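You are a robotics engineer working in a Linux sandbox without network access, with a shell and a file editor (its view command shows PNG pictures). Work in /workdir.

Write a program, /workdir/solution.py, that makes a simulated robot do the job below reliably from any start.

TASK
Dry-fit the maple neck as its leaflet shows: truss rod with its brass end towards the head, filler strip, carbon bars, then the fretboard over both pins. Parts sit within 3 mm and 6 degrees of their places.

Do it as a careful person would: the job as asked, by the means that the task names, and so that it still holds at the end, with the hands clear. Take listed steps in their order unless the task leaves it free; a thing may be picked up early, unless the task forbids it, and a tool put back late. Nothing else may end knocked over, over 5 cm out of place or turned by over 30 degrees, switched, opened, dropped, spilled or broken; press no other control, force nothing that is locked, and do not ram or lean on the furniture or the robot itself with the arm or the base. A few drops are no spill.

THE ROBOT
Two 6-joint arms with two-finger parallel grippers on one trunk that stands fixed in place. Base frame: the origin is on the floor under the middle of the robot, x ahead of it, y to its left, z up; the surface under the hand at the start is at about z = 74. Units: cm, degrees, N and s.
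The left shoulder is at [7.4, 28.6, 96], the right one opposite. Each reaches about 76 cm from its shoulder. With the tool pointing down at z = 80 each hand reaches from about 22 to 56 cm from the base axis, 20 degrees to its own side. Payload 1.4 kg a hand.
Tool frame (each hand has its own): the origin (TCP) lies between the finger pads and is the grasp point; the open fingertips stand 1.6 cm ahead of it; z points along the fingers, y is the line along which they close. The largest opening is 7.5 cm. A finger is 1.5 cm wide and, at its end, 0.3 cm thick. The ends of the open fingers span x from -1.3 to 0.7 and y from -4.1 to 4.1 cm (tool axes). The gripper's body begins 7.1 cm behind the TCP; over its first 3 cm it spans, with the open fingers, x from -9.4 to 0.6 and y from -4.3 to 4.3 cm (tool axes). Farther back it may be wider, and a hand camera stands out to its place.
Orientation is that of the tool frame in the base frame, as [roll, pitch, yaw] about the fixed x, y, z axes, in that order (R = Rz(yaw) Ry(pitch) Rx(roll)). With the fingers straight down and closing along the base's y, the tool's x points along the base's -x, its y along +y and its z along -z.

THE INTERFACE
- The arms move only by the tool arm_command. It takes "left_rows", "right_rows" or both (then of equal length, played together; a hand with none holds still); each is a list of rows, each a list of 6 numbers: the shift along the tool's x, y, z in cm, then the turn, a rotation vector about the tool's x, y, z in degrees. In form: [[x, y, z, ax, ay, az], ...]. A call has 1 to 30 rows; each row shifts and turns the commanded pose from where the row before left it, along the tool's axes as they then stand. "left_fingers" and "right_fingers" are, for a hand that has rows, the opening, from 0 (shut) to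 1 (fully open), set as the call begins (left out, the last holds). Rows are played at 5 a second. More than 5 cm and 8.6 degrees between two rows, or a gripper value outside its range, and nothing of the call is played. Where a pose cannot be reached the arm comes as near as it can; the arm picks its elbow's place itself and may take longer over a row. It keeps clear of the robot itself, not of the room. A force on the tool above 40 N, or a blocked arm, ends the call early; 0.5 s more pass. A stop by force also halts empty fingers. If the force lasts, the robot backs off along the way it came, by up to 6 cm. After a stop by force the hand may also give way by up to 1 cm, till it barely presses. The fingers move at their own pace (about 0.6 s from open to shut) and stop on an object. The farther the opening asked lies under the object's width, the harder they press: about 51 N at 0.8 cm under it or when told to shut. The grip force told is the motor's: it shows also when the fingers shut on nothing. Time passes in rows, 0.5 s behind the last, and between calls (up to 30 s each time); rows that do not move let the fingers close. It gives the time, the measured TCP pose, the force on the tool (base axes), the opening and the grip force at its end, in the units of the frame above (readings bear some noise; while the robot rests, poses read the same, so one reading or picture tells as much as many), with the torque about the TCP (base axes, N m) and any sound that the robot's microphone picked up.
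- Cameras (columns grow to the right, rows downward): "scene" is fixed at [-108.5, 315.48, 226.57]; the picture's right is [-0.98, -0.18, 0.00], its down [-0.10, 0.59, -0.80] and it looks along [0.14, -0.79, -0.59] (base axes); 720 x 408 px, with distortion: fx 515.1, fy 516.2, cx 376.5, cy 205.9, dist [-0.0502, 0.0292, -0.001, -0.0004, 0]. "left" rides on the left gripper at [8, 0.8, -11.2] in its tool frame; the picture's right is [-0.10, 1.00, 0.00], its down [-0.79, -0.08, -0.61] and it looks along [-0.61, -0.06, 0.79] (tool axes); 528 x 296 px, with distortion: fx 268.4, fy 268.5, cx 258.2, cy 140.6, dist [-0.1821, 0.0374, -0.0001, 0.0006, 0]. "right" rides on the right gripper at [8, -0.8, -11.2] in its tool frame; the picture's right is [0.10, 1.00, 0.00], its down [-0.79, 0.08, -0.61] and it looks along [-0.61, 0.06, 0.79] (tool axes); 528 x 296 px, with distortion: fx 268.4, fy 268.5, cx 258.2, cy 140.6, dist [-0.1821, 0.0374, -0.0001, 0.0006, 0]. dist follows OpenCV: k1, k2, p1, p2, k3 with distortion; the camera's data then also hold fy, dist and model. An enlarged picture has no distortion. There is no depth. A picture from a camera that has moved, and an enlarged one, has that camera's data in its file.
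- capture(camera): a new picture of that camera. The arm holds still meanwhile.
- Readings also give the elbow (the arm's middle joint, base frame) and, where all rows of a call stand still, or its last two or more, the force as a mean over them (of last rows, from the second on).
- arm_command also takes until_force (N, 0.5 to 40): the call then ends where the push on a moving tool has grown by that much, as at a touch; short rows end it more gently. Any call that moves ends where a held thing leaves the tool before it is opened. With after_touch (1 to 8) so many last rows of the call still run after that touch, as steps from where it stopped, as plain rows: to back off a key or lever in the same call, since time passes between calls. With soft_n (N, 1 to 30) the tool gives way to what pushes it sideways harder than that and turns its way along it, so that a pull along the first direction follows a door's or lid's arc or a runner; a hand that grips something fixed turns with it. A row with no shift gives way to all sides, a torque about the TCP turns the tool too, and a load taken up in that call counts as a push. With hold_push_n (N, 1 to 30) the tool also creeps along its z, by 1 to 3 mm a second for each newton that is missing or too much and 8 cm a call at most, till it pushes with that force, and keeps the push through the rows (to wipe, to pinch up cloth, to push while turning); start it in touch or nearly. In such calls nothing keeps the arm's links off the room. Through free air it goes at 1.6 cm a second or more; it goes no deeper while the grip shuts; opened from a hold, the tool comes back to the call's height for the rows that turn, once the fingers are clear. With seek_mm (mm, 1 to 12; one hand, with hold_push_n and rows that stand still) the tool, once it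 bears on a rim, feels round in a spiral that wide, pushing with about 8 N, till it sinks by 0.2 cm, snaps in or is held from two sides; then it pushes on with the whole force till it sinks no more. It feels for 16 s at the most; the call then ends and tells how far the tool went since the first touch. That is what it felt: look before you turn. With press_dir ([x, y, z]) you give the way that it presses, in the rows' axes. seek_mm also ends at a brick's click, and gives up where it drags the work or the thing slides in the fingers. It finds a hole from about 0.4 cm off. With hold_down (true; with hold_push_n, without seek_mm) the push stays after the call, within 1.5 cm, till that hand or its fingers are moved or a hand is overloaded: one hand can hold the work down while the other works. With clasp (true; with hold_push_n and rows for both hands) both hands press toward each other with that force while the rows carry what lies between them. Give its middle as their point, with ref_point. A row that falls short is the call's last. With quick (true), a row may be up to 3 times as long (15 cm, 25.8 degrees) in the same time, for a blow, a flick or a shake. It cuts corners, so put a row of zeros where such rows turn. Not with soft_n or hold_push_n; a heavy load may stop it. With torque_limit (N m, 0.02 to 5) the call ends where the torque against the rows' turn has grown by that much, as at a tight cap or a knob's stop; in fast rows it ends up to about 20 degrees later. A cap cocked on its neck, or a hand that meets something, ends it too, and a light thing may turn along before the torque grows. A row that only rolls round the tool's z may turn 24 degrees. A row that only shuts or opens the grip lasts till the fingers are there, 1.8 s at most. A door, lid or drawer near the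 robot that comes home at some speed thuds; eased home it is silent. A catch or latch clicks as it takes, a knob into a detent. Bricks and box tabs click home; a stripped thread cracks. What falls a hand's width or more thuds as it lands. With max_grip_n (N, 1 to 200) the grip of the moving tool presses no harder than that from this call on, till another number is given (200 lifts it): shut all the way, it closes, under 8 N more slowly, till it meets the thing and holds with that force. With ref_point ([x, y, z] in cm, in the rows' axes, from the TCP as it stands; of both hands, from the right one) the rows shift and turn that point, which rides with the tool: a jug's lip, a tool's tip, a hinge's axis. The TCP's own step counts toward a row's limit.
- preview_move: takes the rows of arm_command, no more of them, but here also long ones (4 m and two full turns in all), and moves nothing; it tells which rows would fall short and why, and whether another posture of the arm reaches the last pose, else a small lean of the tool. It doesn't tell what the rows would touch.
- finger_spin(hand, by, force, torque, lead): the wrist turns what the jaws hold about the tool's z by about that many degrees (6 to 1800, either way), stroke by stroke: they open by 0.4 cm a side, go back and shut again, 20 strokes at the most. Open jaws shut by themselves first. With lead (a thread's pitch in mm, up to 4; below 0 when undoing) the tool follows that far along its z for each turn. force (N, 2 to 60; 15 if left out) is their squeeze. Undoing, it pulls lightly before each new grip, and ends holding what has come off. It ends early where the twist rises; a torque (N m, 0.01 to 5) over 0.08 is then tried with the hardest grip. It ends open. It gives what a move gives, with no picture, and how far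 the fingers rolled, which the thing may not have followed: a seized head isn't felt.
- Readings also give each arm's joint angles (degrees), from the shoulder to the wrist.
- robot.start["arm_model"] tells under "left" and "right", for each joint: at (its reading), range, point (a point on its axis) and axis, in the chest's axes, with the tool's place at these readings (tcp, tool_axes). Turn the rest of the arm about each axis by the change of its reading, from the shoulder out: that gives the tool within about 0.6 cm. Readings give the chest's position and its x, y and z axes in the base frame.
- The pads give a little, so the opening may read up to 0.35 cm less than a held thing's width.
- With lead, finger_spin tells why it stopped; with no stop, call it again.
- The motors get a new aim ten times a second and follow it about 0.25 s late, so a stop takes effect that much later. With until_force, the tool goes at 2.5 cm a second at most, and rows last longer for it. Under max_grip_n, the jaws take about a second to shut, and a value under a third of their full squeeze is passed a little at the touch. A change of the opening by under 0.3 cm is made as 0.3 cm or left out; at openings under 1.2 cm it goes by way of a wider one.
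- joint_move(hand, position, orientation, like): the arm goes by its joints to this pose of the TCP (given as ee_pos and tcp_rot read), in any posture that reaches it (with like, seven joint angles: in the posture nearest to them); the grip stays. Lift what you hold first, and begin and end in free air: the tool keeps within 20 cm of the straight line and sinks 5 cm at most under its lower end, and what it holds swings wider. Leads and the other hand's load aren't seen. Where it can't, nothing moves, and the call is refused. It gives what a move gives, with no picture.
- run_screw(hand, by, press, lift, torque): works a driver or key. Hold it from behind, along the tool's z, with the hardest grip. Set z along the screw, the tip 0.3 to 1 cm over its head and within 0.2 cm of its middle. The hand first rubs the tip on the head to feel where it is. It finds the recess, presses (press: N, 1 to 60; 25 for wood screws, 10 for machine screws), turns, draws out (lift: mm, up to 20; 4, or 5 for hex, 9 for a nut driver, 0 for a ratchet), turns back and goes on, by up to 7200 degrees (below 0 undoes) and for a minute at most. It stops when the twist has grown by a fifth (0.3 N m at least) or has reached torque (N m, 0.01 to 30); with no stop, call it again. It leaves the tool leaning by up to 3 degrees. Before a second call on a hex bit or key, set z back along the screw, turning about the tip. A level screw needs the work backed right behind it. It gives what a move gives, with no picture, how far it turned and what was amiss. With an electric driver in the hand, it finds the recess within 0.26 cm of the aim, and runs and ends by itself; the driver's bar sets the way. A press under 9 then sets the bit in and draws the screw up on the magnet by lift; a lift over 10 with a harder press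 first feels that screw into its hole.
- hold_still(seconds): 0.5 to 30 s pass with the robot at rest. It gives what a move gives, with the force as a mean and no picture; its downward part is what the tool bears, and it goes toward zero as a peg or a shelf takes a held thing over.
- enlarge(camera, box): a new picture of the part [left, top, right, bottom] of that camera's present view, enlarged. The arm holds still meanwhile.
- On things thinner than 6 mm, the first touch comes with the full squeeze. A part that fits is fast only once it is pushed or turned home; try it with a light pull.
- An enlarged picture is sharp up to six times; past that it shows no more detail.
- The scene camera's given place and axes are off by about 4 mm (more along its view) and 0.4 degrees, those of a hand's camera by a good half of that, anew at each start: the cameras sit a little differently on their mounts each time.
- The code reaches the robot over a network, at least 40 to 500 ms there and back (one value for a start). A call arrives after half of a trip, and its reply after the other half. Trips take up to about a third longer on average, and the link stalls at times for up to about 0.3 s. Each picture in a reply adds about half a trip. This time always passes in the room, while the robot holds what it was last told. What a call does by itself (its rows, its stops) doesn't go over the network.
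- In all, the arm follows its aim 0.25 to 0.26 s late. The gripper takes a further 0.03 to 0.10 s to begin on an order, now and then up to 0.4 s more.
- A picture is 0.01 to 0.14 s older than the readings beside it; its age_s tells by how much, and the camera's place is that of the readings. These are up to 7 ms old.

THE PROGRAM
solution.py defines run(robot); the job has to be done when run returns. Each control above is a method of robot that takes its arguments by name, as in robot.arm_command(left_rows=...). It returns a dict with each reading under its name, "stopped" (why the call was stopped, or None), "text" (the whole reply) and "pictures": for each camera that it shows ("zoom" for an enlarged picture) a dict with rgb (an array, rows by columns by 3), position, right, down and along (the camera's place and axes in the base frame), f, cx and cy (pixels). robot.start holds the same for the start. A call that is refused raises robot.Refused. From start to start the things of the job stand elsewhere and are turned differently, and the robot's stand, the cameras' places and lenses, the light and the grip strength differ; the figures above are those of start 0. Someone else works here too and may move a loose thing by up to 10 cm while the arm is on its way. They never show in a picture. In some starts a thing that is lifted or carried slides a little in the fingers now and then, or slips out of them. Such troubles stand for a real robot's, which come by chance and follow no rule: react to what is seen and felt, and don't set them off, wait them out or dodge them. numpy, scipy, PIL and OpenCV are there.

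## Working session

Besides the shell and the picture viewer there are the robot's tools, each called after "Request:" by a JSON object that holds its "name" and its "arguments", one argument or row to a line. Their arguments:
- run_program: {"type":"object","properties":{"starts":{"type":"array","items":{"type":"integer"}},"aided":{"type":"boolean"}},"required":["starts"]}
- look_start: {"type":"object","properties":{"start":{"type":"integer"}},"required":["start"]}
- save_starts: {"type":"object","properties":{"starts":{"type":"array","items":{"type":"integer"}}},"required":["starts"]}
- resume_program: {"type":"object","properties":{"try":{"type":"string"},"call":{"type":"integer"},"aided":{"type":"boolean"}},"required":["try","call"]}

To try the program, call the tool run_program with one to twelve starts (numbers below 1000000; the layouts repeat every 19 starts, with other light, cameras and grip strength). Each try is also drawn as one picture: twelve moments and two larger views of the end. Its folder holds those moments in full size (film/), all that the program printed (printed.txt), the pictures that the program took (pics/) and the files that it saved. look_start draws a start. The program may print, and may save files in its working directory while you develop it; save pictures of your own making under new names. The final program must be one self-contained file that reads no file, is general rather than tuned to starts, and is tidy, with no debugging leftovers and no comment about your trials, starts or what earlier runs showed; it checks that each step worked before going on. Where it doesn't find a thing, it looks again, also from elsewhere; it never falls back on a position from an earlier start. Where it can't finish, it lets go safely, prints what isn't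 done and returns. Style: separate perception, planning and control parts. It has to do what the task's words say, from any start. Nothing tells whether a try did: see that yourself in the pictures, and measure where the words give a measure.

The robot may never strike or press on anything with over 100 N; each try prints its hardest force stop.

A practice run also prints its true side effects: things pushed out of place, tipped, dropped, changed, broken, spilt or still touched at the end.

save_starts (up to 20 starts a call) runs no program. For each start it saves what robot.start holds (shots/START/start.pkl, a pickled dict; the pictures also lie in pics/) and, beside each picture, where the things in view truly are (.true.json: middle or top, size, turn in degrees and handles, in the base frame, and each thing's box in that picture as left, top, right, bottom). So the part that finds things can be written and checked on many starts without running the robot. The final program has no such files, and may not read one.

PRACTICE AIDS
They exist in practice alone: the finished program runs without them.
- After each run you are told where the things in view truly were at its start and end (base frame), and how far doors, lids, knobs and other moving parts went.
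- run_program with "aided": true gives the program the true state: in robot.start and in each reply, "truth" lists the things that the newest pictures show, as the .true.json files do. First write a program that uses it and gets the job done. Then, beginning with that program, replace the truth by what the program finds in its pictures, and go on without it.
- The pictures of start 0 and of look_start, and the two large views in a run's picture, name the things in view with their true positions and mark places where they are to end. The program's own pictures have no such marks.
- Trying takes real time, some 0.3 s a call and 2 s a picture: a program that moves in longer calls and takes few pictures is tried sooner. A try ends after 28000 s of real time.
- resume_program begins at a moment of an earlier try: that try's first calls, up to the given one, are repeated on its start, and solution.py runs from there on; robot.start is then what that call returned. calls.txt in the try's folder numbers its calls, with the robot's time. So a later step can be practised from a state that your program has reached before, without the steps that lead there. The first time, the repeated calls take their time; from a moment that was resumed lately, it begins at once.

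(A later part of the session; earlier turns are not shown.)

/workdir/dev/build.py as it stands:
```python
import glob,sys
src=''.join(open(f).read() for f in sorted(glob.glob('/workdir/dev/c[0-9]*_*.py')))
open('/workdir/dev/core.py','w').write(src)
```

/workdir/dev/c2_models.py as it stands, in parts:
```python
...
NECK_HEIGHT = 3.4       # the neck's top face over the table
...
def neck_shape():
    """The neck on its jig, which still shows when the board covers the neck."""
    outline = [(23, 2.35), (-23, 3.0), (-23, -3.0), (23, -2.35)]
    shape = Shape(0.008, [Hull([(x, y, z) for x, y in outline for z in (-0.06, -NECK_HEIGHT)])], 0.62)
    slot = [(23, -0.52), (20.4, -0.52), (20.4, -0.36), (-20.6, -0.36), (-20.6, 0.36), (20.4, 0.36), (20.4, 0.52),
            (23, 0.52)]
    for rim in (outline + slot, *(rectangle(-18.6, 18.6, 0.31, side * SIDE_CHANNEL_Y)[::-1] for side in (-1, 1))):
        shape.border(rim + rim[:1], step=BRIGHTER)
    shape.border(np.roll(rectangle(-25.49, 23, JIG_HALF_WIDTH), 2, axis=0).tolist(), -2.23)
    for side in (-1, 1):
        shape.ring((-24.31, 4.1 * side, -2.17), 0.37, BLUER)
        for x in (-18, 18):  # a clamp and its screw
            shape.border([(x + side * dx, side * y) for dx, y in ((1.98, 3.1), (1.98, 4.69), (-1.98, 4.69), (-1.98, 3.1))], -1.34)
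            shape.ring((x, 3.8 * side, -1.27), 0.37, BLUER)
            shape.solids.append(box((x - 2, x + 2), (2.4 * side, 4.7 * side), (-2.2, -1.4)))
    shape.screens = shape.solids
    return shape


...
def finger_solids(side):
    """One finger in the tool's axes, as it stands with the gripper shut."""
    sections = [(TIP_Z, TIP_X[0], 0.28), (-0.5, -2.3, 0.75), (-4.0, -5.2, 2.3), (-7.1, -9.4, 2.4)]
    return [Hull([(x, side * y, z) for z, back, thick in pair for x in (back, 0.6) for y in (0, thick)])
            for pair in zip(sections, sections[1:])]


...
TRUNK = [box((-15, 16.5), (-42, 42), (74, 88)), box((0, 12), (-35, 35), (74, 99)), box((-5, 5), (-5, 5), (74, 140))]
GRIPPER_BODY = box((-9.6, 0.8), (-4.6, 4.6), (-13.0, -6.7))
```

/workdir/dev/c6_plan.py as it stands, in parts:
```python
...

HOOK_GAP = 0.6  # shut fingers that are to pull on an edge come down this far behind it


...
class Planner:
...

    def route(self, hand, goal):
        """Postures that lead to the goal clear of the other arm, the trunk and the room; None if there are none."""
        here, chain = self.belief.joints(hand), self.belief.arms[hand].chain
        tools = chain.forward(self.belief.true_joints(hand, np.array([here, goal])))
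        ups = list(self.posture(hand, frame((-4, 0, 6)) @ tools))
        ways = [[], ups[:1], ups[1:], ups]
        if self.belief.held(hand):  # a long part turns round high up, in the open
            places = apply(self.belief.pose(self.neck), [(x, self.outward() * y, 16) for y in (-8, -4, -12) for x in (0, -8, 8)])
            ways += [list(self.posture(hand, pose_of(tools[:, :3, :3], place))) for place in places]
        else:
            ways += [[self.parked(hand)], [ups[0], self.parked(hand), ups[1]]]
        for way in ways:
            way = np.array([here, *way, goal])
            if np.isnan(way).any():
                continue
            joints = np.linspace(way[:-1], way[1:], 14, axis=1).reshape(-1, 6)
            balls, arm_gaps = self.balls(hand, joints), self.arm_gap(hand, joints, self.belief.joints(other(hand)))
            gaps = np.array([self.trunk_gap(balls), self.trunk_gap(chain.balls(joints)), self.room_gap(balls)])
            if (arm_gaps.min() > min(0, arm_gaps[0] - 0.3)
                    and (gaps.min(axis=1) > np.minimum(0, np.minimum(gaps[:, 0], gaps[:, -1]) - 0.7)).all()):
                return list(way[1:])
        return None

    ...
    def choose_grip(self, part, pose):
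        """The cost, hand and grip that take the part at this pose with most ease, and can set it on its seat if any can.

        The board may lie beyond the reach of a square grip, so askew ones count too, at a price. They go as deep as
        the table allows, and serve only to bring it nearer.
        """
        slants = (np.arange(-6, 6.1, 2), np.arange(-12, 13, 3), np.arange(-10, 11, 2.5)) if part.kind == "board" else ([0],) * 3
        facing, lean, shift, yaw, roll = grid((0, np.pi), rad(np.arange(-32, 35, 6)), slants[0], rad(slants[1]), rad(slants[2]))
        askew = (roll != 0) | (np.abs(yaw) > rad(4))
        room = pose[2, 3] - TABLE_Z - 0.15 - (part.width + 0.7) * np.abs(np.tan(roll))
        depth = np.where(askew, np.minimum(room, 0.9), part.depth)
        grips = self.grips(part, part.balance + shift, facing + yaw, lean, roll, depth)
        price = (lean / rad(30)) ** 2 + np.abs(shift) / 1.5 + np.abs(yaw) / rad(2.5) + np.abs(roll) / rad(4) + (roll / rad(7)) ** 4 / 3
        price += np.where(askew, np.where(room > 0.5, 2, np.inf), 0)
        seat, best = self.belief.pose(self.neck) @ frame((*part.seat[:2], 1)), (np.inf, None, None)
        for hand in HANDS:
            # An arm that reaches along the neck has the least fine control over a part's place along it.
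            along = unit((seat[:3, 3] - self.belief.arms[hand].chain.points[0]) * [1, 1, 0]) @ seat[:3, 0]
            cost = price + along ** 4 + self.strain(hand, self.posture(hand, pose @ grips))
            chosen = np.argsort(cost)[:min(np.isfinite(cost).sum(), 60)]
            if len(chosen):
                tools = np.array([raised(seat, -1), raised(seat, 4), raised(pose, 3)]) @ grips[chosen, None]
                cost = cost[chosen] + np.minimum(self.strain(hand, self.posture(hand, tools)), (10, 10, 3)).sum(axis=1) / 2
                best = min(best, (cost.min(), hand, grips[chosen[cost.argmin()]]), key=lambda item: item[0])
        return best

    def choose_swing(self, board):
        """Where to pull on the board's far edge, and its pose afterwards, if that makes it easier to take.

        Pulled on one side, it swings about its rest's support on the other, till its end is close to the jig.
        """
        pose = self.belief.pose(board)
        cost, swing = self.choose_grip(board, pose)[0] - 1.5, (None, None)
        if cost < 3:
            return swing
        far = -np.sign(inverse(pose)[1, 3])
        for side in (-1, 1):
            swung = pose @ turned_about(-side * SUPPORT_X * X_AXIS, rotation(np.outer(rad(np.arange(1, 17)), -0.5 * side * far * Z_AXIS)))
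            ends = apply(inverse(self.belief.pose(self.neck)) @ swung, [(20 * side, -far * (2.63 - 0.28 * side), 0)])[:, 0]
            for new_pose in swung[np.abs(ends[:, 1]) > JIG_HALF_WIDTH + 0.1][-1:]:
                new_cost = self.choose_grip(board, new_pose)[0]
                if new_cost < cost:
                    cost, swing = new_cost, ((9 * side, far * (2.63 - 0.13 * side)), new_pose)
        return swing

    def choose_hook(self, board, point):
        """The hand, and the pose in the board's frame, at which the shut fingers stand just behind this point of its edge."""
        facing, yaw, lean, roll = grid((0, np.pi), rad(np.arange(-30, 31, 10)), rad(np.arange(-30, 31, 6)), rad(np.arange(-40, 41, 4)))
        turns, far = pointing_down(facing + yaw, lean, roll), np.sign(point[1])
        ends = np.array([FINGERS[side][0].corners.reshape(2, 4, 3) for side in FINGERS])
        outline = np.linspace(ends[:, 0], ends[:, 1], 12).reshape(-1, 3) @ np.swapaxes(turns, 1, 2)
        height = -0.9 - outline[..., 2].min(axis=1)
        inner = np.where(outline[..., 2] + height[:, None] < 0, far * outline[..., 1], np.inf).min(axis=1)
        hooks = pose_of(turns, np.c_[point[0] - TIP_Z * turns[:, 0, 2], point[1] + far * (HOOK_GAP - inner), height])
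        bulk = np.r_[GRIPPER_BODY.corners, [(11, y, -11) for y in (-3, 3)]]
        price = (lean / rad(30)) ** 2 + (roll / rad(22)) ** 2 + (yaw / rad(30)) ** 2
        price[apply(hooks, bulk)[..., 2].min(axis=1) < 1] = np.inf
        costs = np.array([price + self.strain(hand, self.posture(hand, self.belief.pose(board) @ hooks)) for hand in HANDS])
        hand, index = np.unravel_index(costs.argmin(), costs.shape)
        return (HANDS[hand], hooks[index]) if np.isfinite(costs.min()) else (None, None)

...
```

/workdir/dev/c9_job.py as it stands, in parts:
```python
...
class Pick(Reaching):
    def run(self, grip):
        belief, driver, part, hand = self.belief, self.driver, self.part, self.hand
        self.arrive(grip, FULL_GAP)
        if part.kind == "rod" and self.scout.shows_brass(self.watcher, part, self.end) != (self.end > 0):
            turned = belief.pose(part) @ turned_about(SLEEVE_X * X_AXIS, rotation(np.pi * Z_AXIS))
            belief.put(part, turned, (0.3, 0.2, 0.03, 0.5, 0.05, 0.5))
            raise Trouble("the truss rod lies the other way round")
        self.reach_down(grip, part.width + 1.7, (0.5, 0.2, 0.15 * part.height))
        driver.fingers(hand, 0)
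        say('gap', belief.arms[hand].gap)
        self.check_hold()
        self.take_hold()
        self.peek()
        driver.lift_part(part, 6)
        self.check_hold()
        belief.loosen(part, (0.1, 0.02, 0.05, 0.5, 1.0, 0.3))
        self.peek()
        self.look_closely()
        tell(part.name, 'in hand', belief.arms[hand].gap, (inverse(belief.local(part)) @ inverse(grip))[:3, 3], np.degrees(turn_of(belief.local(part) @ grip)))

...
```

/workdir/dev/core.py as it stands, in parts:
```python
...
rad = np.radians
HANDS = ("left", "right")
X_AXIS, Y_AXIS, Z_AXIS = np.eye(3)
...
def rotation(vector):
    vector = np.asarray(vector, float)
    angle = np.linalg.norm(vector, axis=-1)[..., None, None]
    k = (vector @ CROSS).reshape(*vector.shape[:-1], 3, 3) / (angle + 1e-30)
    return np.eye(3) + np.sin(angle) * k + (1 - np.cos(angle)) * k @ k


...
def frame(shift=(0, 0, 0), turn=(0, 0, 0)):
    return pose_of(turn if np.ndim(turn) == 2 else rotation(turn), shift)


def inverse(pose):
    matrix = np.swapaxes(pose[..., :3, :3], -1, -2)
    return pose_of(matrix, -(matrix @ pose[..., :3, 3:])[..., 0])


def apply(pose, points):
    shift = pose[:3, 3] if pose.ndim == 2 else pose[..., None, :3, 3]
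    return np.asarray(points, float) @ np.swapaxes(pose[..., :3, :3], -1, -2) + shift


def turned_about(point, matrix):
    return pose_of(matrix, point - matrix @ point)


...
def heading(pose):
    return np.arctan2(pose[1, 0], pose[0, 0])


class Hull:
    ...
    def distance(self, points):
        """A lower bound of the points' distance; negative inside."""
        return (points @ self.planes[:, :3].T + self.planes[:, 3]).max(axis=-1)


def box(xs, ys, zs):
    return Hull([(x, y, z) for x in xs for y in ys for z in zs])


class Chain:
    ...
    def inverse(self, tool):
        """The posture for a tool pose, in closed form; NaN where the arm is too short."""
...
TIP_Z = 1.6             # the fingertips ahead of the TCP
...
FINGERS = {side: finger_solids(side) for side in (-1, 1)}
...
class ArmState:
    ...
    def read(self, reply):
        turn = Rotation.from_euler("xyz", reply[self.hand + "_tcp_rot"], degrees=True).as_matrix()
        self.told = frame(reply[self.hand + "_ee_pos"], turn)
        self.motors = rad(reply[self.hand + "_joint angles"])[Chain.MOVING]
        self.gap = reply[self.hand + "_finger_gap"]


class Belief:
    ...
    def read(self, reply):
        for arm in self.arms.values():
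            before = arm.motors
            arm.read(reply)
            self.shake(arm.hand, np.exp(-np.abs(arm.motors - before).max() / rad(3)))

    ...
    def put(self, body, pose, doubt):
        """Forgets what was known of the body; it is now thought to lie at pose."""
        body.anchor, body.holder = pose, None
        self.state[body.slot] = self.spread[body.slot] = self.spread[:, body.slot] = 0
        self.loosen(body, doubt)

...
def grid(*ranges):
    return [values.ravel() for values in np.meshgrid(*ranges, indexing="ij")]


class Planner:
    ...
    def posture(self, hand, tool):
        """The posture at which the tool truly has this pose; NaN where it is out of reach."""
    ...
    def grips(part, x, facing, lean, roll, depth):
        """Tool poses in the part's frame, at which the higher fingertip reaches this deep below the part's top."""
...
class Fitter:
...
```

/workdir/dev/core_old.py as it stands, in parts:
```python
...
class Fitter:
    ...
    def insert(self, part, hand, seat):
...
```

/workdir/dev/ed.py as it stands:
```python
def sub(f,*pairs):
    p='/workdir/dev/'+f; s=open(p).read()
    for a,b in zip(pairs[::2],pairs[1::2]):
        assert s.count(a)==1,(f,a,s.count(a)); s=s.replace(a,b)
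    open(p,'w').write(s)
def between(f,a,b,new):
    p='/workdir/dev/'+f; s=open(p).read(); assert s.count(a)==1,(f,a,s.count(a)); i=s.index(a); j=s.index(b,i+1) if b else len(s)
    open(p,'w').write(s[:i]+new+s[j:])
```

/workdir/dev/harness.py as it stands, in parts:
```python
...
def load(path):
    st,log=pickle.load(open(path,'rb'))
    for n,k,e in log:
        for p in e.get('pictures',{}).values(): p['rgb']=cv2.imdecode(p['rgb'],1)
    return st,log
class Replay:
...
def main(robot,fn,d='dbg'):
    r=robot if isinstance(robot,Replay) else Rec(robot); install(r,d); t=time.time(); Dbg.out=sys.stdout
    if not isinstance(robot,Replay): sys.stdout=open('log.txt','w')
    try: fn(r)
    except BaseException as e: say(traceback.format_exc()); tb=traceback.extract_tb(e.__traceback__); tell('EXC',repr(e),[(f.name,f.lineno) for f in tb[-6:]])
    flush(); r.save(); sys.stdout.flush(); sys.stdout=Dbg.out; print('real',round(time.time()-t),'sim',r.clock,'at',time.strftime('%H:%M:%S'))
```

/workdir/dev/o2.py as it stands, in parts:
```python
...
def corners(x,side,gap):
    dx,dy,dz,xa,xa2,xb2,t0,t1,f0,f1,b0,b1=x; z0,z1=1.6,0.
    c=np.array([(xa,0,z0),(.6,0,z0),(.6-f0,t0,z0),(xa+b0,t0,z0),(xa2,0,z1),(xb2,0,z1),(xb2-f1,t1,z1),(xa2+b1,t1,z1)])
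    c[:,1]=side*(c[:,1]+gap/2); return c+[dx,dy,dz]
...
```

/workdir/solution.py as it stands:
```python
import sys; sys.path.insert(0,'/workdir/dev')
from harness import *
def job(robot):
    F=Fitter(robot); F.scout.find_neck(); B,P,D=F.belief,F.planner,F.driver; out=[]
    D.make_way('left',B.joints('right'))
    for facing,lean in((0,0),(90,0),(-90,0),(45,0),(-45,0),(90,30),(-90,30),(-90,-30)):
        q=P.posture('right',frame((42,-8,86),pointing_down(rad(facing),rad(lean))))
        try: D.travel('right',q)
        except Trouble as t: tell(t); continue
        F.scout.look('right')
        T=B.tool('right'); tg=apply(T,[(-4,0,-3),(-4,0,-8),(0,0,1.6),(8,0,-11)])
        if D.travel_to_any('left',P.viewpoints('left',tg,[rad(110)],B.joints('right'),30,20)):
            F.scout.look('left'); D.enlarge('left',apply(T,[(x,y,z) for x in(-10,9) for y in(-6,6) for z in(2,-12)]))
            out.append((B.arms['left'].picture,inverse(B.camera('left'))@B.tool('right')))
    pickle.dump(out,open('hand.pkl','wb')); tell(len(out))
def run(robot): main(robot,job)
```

View /workdir/v/s.png

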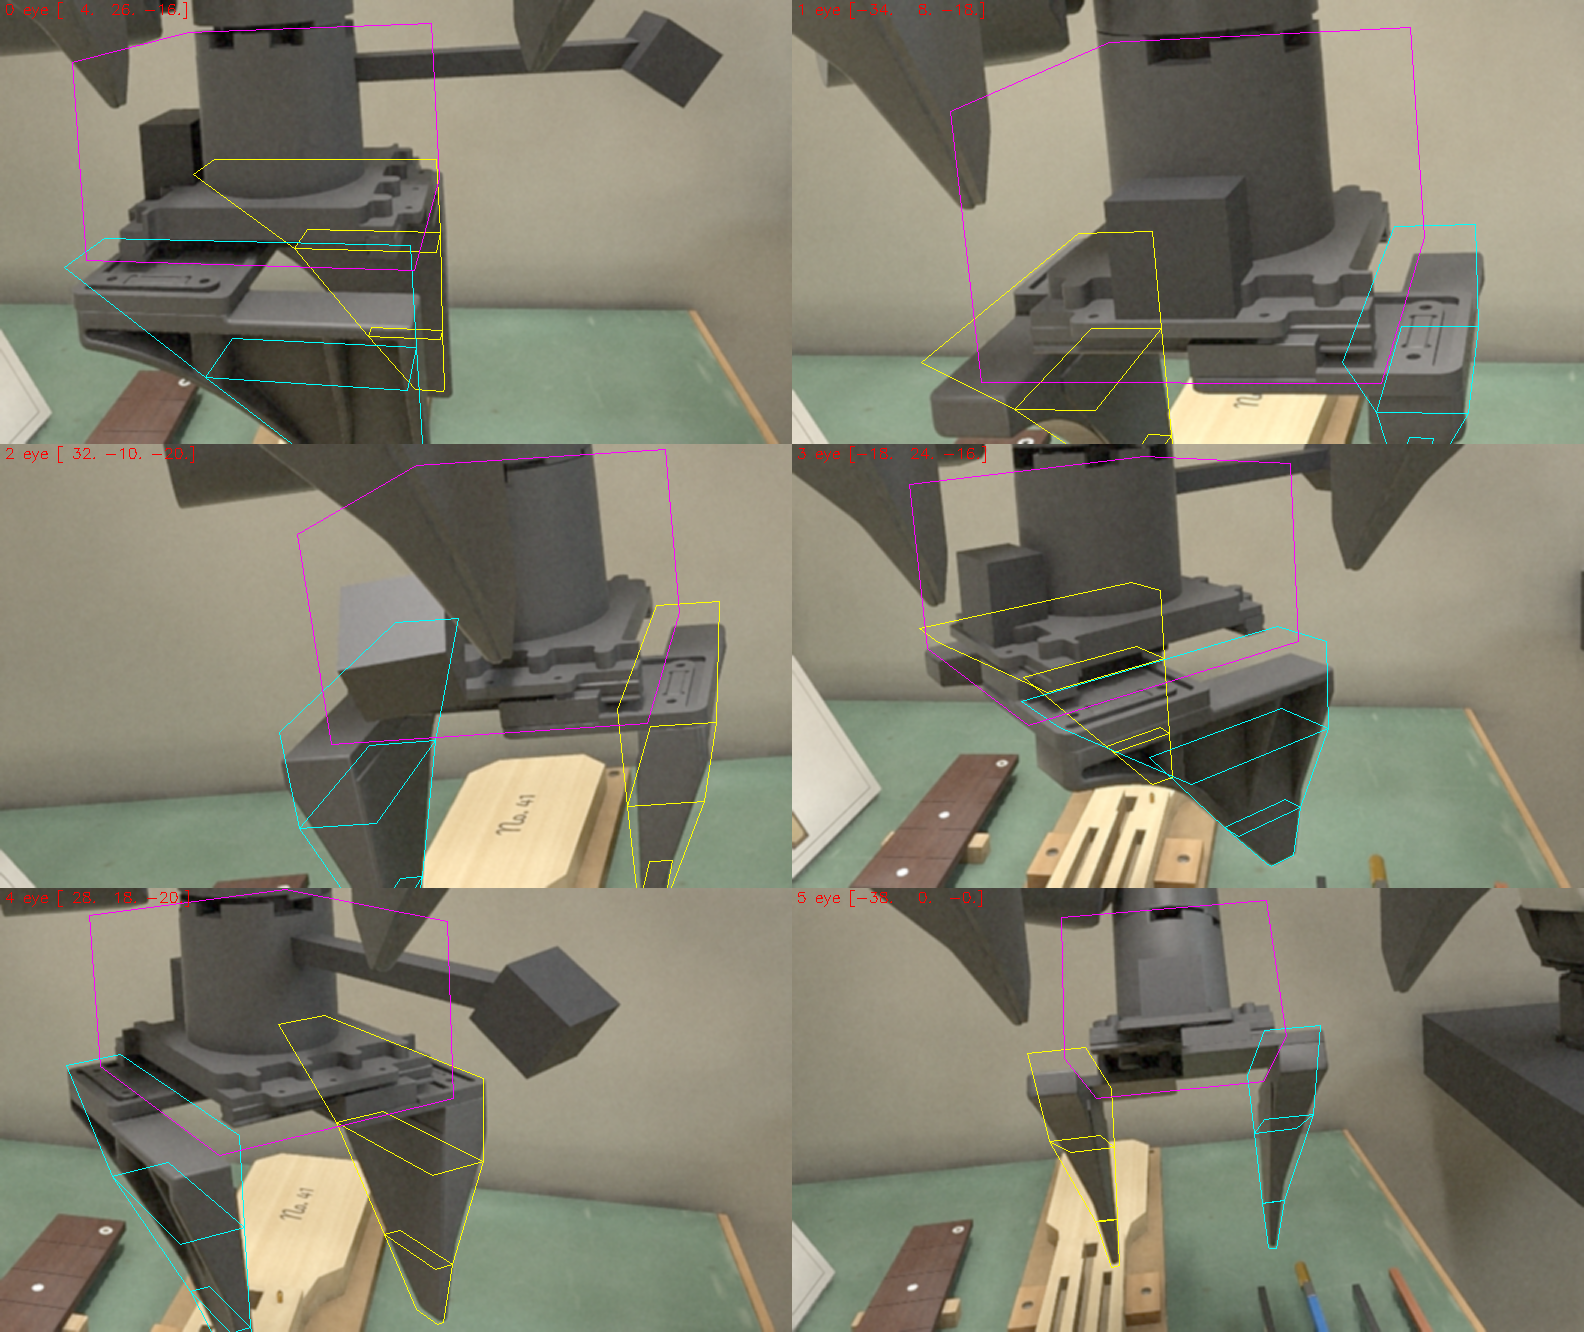

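```bash
cd /workdir/dev && PYTHONPATH=. python3 - <<'EOF'
from ed import *
sub('c2_models.py','(-4.0, -5.2, 2.3), (-7.1, -9.4, 2.4)]','(-3.7, -5.2, 2.1), (-5.0, -9.3, 2.5), (-6.8, -9.3, 2.5)]')
EOF
python3 build.py; cat /tmp/a.py; ls /workdir/shots | tr '\n' ' '
```

```text
import sys; sys.path.insert(0,'/workdir/dev')
from harness import *
import json,glob
def desc(F,h,T,g):
    if h is None: return 'none'
    q=F.planner.posture(h,T@g); R=g[:3,:3]
    return '%s x%.1f roll %.1f tilt %.0f yaw %.0f q %s'%(h[0],apply(g,TIP_Z*Z_AXIS)[0],np.degrees(np.arcsin(R[2,1])),np.degrees(np.arcsin(R[2,0])),np.degrees(np.arctan(R[0,1]/R[1,1])),np.degrees(q).round().astype(int))
for s in range(19):
    st=pickle.load(open(f'shots/{s}/start.pkl','rb'))
    d=json.load(open(glob.glob(f'shots/{s}/pics/*scene.true.json')[0])); L=d if isinstance(d,list) else d.get('things',d)
    t=[t for t in L if t['name']=='slotted fretboard'][0]
    class R: start=st
    F=Fitter(R); part=F.parts[-1]
    P=frame((*t['centre'][:2],75.8),rad(t['yaw'])*Z_AXIS)
    F.belief.put(part,P,np.ones(6)); F.belief.put(F.neck,P@frame((0,-11.5,1.6)),np.ones(6))
    t0=time.time(); c,h,g=F.planner.choose_grip(part,P); t1=time.time()
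    print(s,t['centre'][:2],t['yaw'],'%.1f'%c,desc(F,h,P,g),'%.1fs'%(t1-t0))
    sw=F.planner.choose_swing(part)
    if sw:
        c,h,g=F.planner.choose_grip(part,sw[1]); print('     swing',sw[0],sw[1][:2,3],'%.1f'%c,desc(F,h,sw[1],g))
        h,g=F.planner.choose_hook(part,sw[0]); print('     hook',desc(F,h,P,g),'%.1fs'%(time.time()-t1))
0 1 10 11 12 13 14 15 16 17 18 2 3 4 5 6 7 8 9 
```

```bash
cd /workdir && cat > dev/lay.py <<'EOF'
import sys; sys.path.insert(0,'/workdir/dev')
from harness import *
import json,glob
def layout(s):
    st=pickle.load(open(f'/workdir/shots/{s}/start.pkl','rb')); L=[]
    for f in glob.glob(f'/workdir/shots/{s}/pics/*.true.json'):
        d=json.load(open(f)); L+=d if isinstance(d,list) else d.get('things',d)
    get=lambda n:[t for t in L if t['name']==n]
    class R: start=st
    F=Fitter(R); b=get('bushing block')[0]
    F.belief.put(F.neck,frame((*b['centre'][:2],77.4),rad(b['yaw'])*Z_AXIS)@frame((43.5,17.5,0)),np.ones(6))
    t=get('slotted fretboard')[0]; F.belief.put(F.parts[-1],frame((*t['centre'][:2],75.8),rad(t['yaw'])*Z_AXIS),np.ones(6))
    return F,get
def desc(F,h,T,g):
    if h is None: return 'none'
    q=F.planner.posture(h,T@g); R=g[:3,:3]
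    return '%s x%.1f roll %.1f lean %.0f yaw %.0f q %s'%(h[0],apply(g,TIP_Z*Z_AXIS)[0],np.degrees(np.arcsin(R[2,1])),-np.degrees(np.arcsin(R[2,0])),np.degrees(np.arctan(R[0,1]/R[1,1])),np.degrees(q).round().astype(int))
EOF
cat > /tmp/s.py <<'EOF'
from lay import *
for s in range(19):
    F,get=layout(s); N=F.belief.pose(F.neck); B=F.belief.pose(F.parts[-1]); r=inverse(N)@B
    print(s,N[:2,3],round(np.degrees(heading(N))),'board',B[:2,3],r[:2,3],round(np.degrees(heading(r))))
def gaps(F,T,g):
    pts=np.concatenate([np.linspace(*s.corners.reshape(2,4,3),3).reshape(-1,3)+side*g/2*Y_AXIS for side in FINGERS for s in FINGERS[side]])
    p=apply(inverse(F.belief.pose(F.neck))@T,pts)
    d=np.minimum(F.neck.shape.solids[0].distance(p),box((-25,42),(-5,5),(-3.4,-2.2)).distance(p))
    return d.min(-1)
for s in (5,8,9,17,18,2,13):
    F,get=layout(s); part=F.parts[-1]; P=F.planner; N=F.belief.pose(F.neck); B=F.belief.pose(part); print('layout',s)
    poses={'as is':B}
    for side in(-1,1):
        sw=B@turned_about(-side*13*X_AXIS,rotation(np.outer(rad(np.arange(1,25)),-.5*side*Z_AXIS)))
        e=apply(inverse(N)@sw,[(20*side,-(2.63-.28*side),0)])[:,0]; poses[f'swing{side}']=sw[np.abs(e[:,1])>5.1][-1]
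    for y in(9.3,8.8): poses[f'y{y}']=N@frame(((inverse(N)@B)[0,3],y,-1.6))
    for nm,pose in poses.items():
        facing,lean,shift,yaw,roll=grid((0,np.pi),rad(np.arange(-32,47,6)),np.arange(-6,6.1,2),rad(np.arange(-6,7,3)),rad(np.arange(-12.5,13,2.5)))
        room=1.8-.1-(part.width+.5)*np.abs(np.tan(roll)); g=P.grips(part,part.balance+shift,facing+yaw,lean,roll,np.minimum(room,.9))
        out=[]
        for h in HANDS:
            q=F.belief.arms[h].chain.inverse(pose@g); ok=np.flatnonzero(np.isfinite(q[:,2])&(room>.4)&(F.belief.arms[h].chain.room(q).min(1)>0))
            ok=ok[gaps(F,pose@g[ok],6.4)>.25]
            for lo,hi in((-40,-15),(-15,15),(15,50)):
                k=ok[(lean[ok]>rad(lo))&(lean[ok]<rad(hi))]
                if len(k): i=k[q[k,2].argmax()]; out.append((np.degrees(q[i,2]),'%s elb %.0f lean %.0f sh %.0f yaw %.0f roll %.0f'%(h[0],*np.degrees([q[i,2],lean[i]]),shift[i],*np.degrees([yaw[i],roll[i]]))))
        print('  ',nm,pose[:2,3].round(1),' | '.join(t for _,t in sorted(out)[::-1][:3]))
EOF
cd dev && PYTHONPATH=. python3 /tmp/s.py
```

```text
Traceback (most recent call last):
  File "/tmp/s.py", line 1, in <module>
    from lay import *
  File "/workdir/dev/lay.py", line 2, in <module>
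    from harness import *
  File "/workdir/dev/harness.py", line 2, in <module>
    import numpy as np, cv2
ModuleNotFoundError: No module named 'cv2'
```

```bash
cd /workdir/dev && PYTHONPATH=.:$PYTHONPATH python3 /tmp/s.py
```

```text
0 [44.  0.] -90 board [56.1  0.8] [-0.8 12.1] 3
1 [ 38.22 -31.13] -135 board [ 44.4 -41.7] [ 3.1  11.84] 0
2 [ 49. -10.] -90 board [ 59.7 -13.9] [ 3.9 10.7] -2
3 [49. -5.] -90 board [59.4 -8.1] [ 3.1 10.4] 0Traceback (most recent call last):
  File "/tmp/s.py", line 3, in <module>
    F,get=layout(s); N=F.belief.pose(F.neck); B=F.belief.pose(F.parts[-1]); r=inverse(N)@B
          ~~~~~~^^^
  File "/workdir/dev/lay.py", line 10, in layout
    F=Fitter(R); b=get('bushing block')[0]
                   ~~~~~~~~~~~~~~~~~~~~^^^
IndexError: list index out of range
```

```bash
cd /workdir/dev && python3 - <<'EOF'
s=open('lay.py').read()
s=s.replace("""    F=Fitter(R); b=get('bushing block')[0]
    F.belief.put(F.neck,frame((*b['centre'][:2],77.4),rad(b['yaw'])*Z_AXIS)@frame((43.5,17.5,0)),np.ones(6))
""","""    F=Fitter(R)
    if get('bushing block'): b=get('bushing block')[0]; N=frame((*b['centre'][:2],77.4),rad(b['yaw'])*Z_AXIS)@frame((43.5,17.5,0))
    else: b=get('slotted fretboard')[0]; N=frame((*b['centre'][:2],77.4),rad(round(b['yaw']/45)*45)*Z_AXIS)@frame((-3,-11,0)); print('(guessed)')
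    F.belief.put(F.neck,N,np.ones(6))
""")
open('lay.py','w').write(s)
EOF
PYTHONPATH=.:$PYTHONPATH python3 /tmp/s.py
```

```text
0 [44.  0.] -90 board [56.1  0.8] [-0.8 12.1] 3
1 [ 38.22 -31.13] -135 board [ 44.4 -41.7] [ 3.1  11.84] 0
2 [ 49. -10.] -90 board [ 59.7 -13.9] [ 3.9 10.7] -2
3 [49. -5.] -90 board [59.4 -8.1] [ 3.1 10.4] 0
(guessed)
4 [36.5  20.24] -45 board [46.4 25.9] [ 3. 11.] -3
5 [ 54. -10.] -90 board [ 65. -15.] [ 5. 11.] -1
6 [45.23 17.02] -45 board [53.3 23.5] [ 1.12 10.29] 0
7 [45.23 17.02] -45 board [56.4 21.9] [ 4.44 11.35] 0
(guessed)
8 [54.1 -7.8] -90 board [ 65.1 -10.8] [ 3. 11.] 2
9 [54.  0.] -90 board [64.7  0.7] [-0.7 10.7] -1
10 [ 44. -15.] -90 board [ 56.1 -12.9] [-2.1 12.1] 2
11 [49.  0.] -90 board [60.6 -7.2] [ 7.2 11.6] 2
12 [ 44. -10.] -90 board [ 55.8 -10.9] [ 0.9 11.8] 1
13 [49. -5.] -90 board [61.4 -9.4] [ 4.4 12.4] -2
14 [44. -5.] -90 board [56.1 -4.4] [-0.6 12.1] 0
15 [ 44. -10.] -90 board [ 54.6 -18.1] [ 8.1 10.6] 2
16 [49. -5.] -90 board [ 60.1 -13.4] [ 8.4 11.1] -2
17 [54.  0.] -90 board [64.7 -0.4] [ 0.4 10.7] 0
18 [ 54. -10.] -90 board [ 65.9 -14.7] [ 4.7 11.9] 3
layout 5
   as is [ 65. -15.] r elb 45 lean 46 sh 2 yaw -6 roll -12 | r elb 38 lean -26 sh 2 yaw -6 roll 12 | r elb 36 lean -14 sh 6 yaw -6 roll 12
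   swing-1 [ 63.8 -15. ] r elb 44 lean 46 sh -4 yaw -6 roll -12 | r elb 37 lean -26 sh -2 yaw -6 roll 12 | r elb 36 lean -14 sh 2 yaw -6 roll 12
   swing1 [ 63.8 -14.9] r elb 62 lean 46 sh 2 yaw -6 roll -12 | r elb 53 lean -8 sh 6 yaw -6 roll 12 | r elb 42 lean -20 sh 2 yaw 3 roll 12
   y9.3 [ 63.3 -15. ] r elb 53 lean 40 sh 4 yaw -6 roll -12 | r elb 49 lean -14 sh 6 yaw -6 roll 12 | r elb 38 lean -20 sh 4 yaw 0 roll 12
   y8.8 [ 62.8 -15. ] r elb 33 lean 40 sh 2 yaw 6 roll -12
(guessed)
layout 8
   as is [ 65.1 -10.8] r elb 35 lean 46 sh 4 yaw -6 roll -12
   swing-1 [ 64.2 -10.9] r elb 33 lean 46 sh -2 yaw -6 roll -12
   swing1 [ 63.5 -10.8] r elb 61 lean 40 sh 6 yaw -6 roll -12 | r elb 46 lean -8 sh 4 yaw -6 roll 12 | r elb 40 lean -26 sh 2 yaw 3 roll 12
   y9.3 [ 63.4 -10.8] r elb 53 lean 40 sh 6 yaw -6 roll -12 | r elb 47 lean -14 sh 6 yaw -6 roll 12 | r elb 37 lean -20 sh 6 yaw 0 roll 12
   y8.8 [ 62.9 -10.8] r elb 32 lean 40 sh 6 yaw 6 roll -12
layout 9
   as is [64.7  0.7] l elb 37 lean 46 sh -6 yaw 6 roll 12 | r elb 36 lean 46 sh 6 yaw -6 roll -12 | r elb 25 lean -26 sh 6 yaw -6 roll 12
   swing-1 [63.6  0.7] l elb 53 lean 40 sh -6 yaw 6 roll 12 | r elb 31 lean 46 sh 6 yaw -6 roll -12 | l elb 28 lean -8 sh -6 yaw 3 roll -12
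   swing1 [63.6  0.8] r elb 49 lean 40 sh 6 yaw -6 roll -12 | l elb 27 lean 46 sh -6 yaw 6 roll 12
   y9.3 [63.3  0.7] l elb 46 lean 40 sh -6 yaw 6 roll 12 | r elb 39 lean 40 sh 6 yaw -6 roll -12
   y8.8 [62.8  0.7] 
layout 17
   as is [64.7 -0.4] l elb 38 lean 46 sh -6 yaw 6 roll 12 | r elb 35 lean 46 sh 6 yaw -6 roll -12 | l elb 28 lean -26 sh -6 yaw 6 roll -12
   swing-1 [63.7 -0.4] l elb 51 lean 40 sh -6 yaw 6 roll 12 | r elb 30 lean 46 sh 6 yaw -6 roll -12
   swing1 [63.5 -0.3] r elb 51 lean 40 sh 6 yaw -6 roll -12 | l elb 29 lean 46 sh -6 yaw 6 roll 12
   y9.3 [63.3 -0.4] l elb 44 lean 40 sh -6 yaw 6 roll 12 | r elb 42 lean 40 sh 6 yaw -6 roll -12 | r elb 25 lean -14 sh 6 yaw -6 roll 12
   y8.8 [62.8 -0.4] 
layout 18
   as is [ 65.9 -14.7] 
   swing-1 [ 64.8 -14.8] r elb 25 lean 46 sh -6 yaw -6 roll -12
   swing1 [ 63.7 -14.6] r elb 62 lean 46 sh 2 yaw -6 roll -12 | r elb 53 lean -8 sh 6 yaw -6 roll 12 | r elb 42 lean -26 sh 2 yaw 3 roll 12
   y9.3 [ 63.3 -14.7] r elb 53 lean 40 sh 4 yaw -6 roll -12 | r elb 49 lean -14 sh 6 yaw -6 roll 12 | r elb 38 lean -20 sh 4 yaw 0 roll 12
   y8.8 [ 62.8 -14.7] r elb 33 lean 40 sh 2 yaw 6 roll -12
layout 2
   as is [ 59.7 -13.9] r elb 76 lean 46 sh 4 yaw -6 roll -12 | r elb 73 lean -26 sh 4 yaw -6 roll 12 | r elb 72 lean -14 sh 6 yaw -6 roll 12
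   swing-1 [ 58.5 -13.9] r elb 75 lean 46 sh 0 yaw -6 roll -12 | r elb 72 lean -26 sh 2 yaw -6 roll 12 | r elb 71 lean -14 sh 4 yaw -6 roll 12
   swing1 [ 58.8 -13.8] r elb 84 lean 46 sh 2 yaw -6 roll -12 | r elb 77 lean -8 sh 6 yaw -6 roll 12 | r elb 72 lean -26 sh 4 yaw 3 roll 12
   y9.3 [ 58.3 -13.9] r elb 79 lean 40 sh 4 yaw -6 roll -12 | r elb 76 lean -14 sh 6 yaw -6 roll 12 | r elb 70 lean -20 sh 4 yaw 0 roll 12
   y8.8 [ 57.8 -13.9] r elb 68 lean 40 sh 2 yaw 6 roll -12 | r elb 56 lean -8 sh 6 yaw -6 roll 2 | r elb 54 lean -20 sh 4 yaw -6 roll 0
layout 13
   as is [61.4 -9.4] r elb 69 lean 46 sh 6 yaw -6 roll -12 | r elb 65 lean -26 sh 6 yaw -6 roll 12 | r elb 62 lean -14 sh 6 yaw -6 roll 12
   swing-1 [59.5 -9.5] l elb 67 lean 46 sh -6 yaw 6 roll 12 | r elb 65 lean 46 sh 0 yaw -6 roll -12 | r elb 61 lean -26 sh 0 yaw -6 roll 12
   swing1 [59.8 -9.2] r elb 85 lean 46 sh 6 yaw -6 roll -12 | r elb 76 lean -14 sh 6 yaw -6 roll 12 | r elb 71 lean -26 sh 4 yaw 3 roll 12
   y9.3 [58.3 -9.4] r elb 78 lean 40 sh 6 yaw -6 roll -12 | r elb 74 lean -14 sh 6 yaw -6 roll 12 | r elb 70 lean -20 sh 6 yaw 0 roll 12
   y8.8 [57.8 -9.4] r elb 68 lean 40 sh 6 yaw 6 roll -12 | r elb 54 lean -20 sh 6 yaw -6 roll 0 | r elb 53 lean -8 sh 6 yaw -6 roll 2
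```

```bash
cd /workdir/dev && PYTHONPATH=.:$PYTHONPATH python3 - <<'EOF'
from ed import *
sub('c2_models.py','''    shape.screens = shape.solids
''','''    shape.solids.append(box((-25.4, 42), (-4.95, 4.95), (-NECK_HEIGHT, -2.3)))
    shape.screens = shape.solids
''','''GRIPPER_BODY = box((-9.6, 0.8), (-4.6, 4.6), (-13.0, -6.7))
''','''GRIPPER_BODY = box((-9.6, 0.8), (-4.6, 4.6), (-13.0, -6.7))
HAND_CAMERA = box((7.2, 10.4), (-2.1, 2.1), (-13.6, -10.4))
''')
sub('c6_plan.py','''    def route(self''','''    def hand_gap(self, tools, opening):
        """How far the fingers and the camera stay from the neck and its jig at these tool poses."""
        outline = [np.linspace(*solid.corners.reshape(2, 4, 3), 3).reshape(-1, 3) + side * opening / 2 * Y_AXIS
                   for side in FINGERS for solid in FINGERS[side]]
        points = apply(inverse(self.belief.pose(self.neck)) @ tools, np.concatenate([*outline, HAND_CAMERA.corners]))
        return np.min([solid.distance(points).min(axis=-1, initial=np.inf) for solid in self.neck.shape.solids], axis=0)

    def route(self''',
'''rad(np.arange(-32, 35, 6)), slants[0]''','''rad(np.arange(-25, 46, 5)), slants[0]''',
'''            chosen = np.argsort(cost)[:min(np.isfinite(cost).sum(), 60)]
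''','''            chosen = np.argsort(cost)[:min(np.isfinite(cost).sum(), 600)]
            chosen = chosen[self.hand_gap(pose @ grips[chosen], part.width + OPENING) > 0.3][:60]
''','''np.arange(-12, 13, 3)''','''np.arange(-9, 10, 3)''',
'''HOOK_GAP = 0.6  # shut fingers that are to pull on an edge come down this far behind it
''','''OPENING = 1.6   # the fingers come down on a part this much wider than it is
HOOK_GAP = 0.6  # shut fingers that are to pull on an edge come down this far behind it
''','''np.r_[GRIPPER_BODY.corners, [(11, y, -11) for y in (-3, 3)]]''','''np.r_[FINGERS[1][-1].corners, FINGERS[-1][-1].corners, GRIPPER_BODY.corners, HAND_CAMERA.corners]''')
sub('c9_job.py','part.width + 1.7','part.width + OPENING')
EOF
python3 build.py; cat > /tmp/a.py <<'EOF'
from lay import *
for s in (map(int,sys.argv[1:]) if sys.argv[1:] else range(19)):
    F,get=layout(s); part=F.parts[-1]; P=F.belief.pose(part)
    t0=time.time(); c,h,g=F.planner.choose_grip(part,P); t1=time.time()
    print(s,P[:2,3],'%.1f'%c,desc(F,h,P,g),'%.1fs'%(t1-t0))
    sw=F.planner.choose_swing(part)
    if sw[0]:
        c,h,g=F.planner.choose_grip(part,sw[1]); print('     swing',sw[0][0],sw[1][:2,3],'%.1f'%c,desc(F,h,sw[1],g))
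        h,g=F.planner.choose_hook(part,sw[0]); print('     hook',desc(F,h,P,g),'%.1fs'%(time.time()-t1))
EOF
PYTHONPATH=.:$PYTHONPATH python3 /tmp/a.py
```

```text
0 [56.1  0.8] 2.2 l x-1.0 roll 0.0 lean 40 yaw 0 q [ 22  66  49  42  54 -59] 0.4s
1 [ 44.4 -41.7] 0.2 r x-1.0 roll 0.0 lean -0 yaw 0 q [-11  45  87  45  90 -56] 0.4s
2 [ 59.7 -13.9] 3.5 r x-0.9 roll 0.0 lean -25 yaw 3 q [  6  74  38  60  65 102] 0.4s
3 [59.4 -8.1] 5.1 r x-0.9 roll 0.0 lean 45 yaw 3 q [ 14  73  37  51  47 -67] 0.4s
     swing 9 [58.27 -8.05] 2.4 r x-0.9 roll 0.0 lean 40 yaw 0 q [ 16  68  45  47  53 -64]
     hook r x9.0 roll 16.0 lean -6 yaw 0 q [ 7 65 52 43 86 97] 1.9s
(guessed)
4 [46.4 25.9] 0.6 l x-0.9 roll 0.0 lean -0 yaw 0 q [  9  46  86  46  90 -39] 0.4s
5 [ 65. -15.] 12.6 r x-1.4 roll -10.0 lean 44 yaw 9 q [  8  72  41  38  50 -67] 0.4s
     swing 9 [ 63.76 -14.92] 8.6 r x-1.6 roll -7.5 lean 45 yaw 3 q [  8  72  42  40  49 -67]
     hook r x9.0 roll 28.0 lean -0 yaw 0 q [ 2 67 50 31 91 92] 1.7s
6 [53.3 23.5] 0.7 l x-0.9 roll 0.0 lean 5 yaw 0 q [  9  58  62  54  87 -36] 0.4s
7 [56.4 21.9] 0.9 l x-0.9 roll 0.0 lean 10 yaw 0 q [  9  62  53  54  84 -35] 0.4s
(guessed)
8 [ 65.1 -10.8] 16.3 r x-1.4 roll -10.0 lean 44 yaw 9 q [ 11  78  29  44  51 -66] 0.4s
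     swing 9 [ 63.51 -10.76] 9.1 r x-1.4 roll -10.0 lean 44 yaw 0 q [ 12  72  41  39  50 -68]
     hook r x9.0 roll 28.0 lean -5 yaw 10 q [  6  69  47  31  90 102] 1.7s
9 [64.7  0.7] 19.2 l x-6.5 roll 10.0 lean 44 yaw -9 q [ 14  77  32  40  52 -62] 0.4s
     swing -9 [63.57  0.67] 13.7 l x-4.5 roll 10.0 lean 39 yaw -3 q [ 18  74  35  40  58 -61]
     hook l x-9.0 roll -32.0 lean -5 yaw 0 q [ 14  72  43  28  91 101] 1.6s
10 [ 56.1 -12.9] 0.6 r x-0.9 roll 0.0 lean -15 yaw 0 q [10 66 50 59 75 98] 0.4s
11 [60.6 -7.2] 7.9 r x-1.6 roll -7.5 lean 45 yaw 0 q [ 15  73  39  45  48 -72] 0.4s
     swing 9 [58.79 -7.14] 2.7 r x-0.9 roll 0.0 lean 45 yaw 0 q [ 15  68  48  42  49 -61]
     hook r x9.0 roll 20.0 lean -0 yaw 0 q [10 67 49 41 93 98] 1.8s
12 [ 55.8 -10.9] 0.9 r x-0.9 roll 0.0 lean -15 yaw 0 q [ 12  66  51  58  75 102] 0.4s
13 [61.4 -9.4] 7.2 r x-1.2 roll 7.5 lean -25 yaw 0 q [ 11  75  37  51  67 104] 0.4s
     swing 9 [59.82 -9.25] 2.7 r x-0.9 roll 0.0 lean 45 yaw 0 q [ 13  68  48  41  49 -60]
     hook r x9.0 roll 20.0 lean -0 yaw 0 q [ 8 65 52 40 93 99] 1.8s
14 [56.1 -4.4] 2.1 r x-0.9 roll 0.0 lean -25 yaw 0 q [ 16  69  48  53  66 108] 0.5s
15 [ 54.6 -18.1] 0.3 r x-1.0 roll 0.0 lean 10 yaw 0 q [ 16  62  53  60  80 -76] 0.4s
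16 [ 60.1 -13.4] 4.7 r x-0.9 roll 0.0 lean 45 yaw 3 q [  8  71  40  53  46 -72] 0.4s
     swing 9 [ 58.97 -13.31] 1.6 r x-0.9 roll 0.0 lean -25 yaw 0 q [  7  69  48  54  66 105]
     hook r x9.0 roll 16.0 lean -0 yaw 0 q [ 4 64 52 44 91 95] 1.6s
17 [64.7 -0.4] 18.5 l x-6.5 roll 10.0 lean 44 yaw -9 q [ 15  76  33  37  53 -60] 0.4s
     swing -9 [63.68 -0.44] 13.4 l x-2.5 roll 10.0 lean 44 yaw -3 q [ 19  76  33  35  55 -57]
     hook l x-9.0 roll -32.0 lean -5 yaw 0 q [ 16  73  43  29  92 103] 1.6s
18 [ 65.9 -14.7] inf none 0.4s
     swing 9 [ 64.09 -14.67] 9.7 r x-1.4 roll -10.0 lean 44 yaw 0 q [  8  74  37  44  48 -73]
     hook r x9.0 roll 32.0 lean -0 yaw 0 q [ 2 70 48 27 89 89] 1.6s
```

```bash
cd /workdir/dev && PYTHONPATH=.:$PYTHONPATH python3 - <<'EOF'
from ed import *
sub('c6_plan.py','''askew = (roll != 0) | (np.abs(yaw) > rad(4))''','''askew = (roll != 0) | (yaw != 0)''',
'''[0] - 1.5, (None, None)
        if cost < 3:''','''[0] - 0.5, (None, None)
        if cost < 2.5:''')
EOF
python3 build.py; cat > sol_board.py <<'EOF'
import sys; sys.path.insert(0,'/workdir/dev')
from harness import *
def job(robot):
    F=Fitter(robot); F.parts=F.parts[4:]; F.ATTEMPTS=3; F.run()
def run(robot): main(robot,job)
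if __name__=='__main__': main(Replay(sys.argv[1]+'/rec.pkl'),job,'/workdir/v/dbg')
EOF
cp sol_board.py ../solution.py
```

```text
(no output)
```

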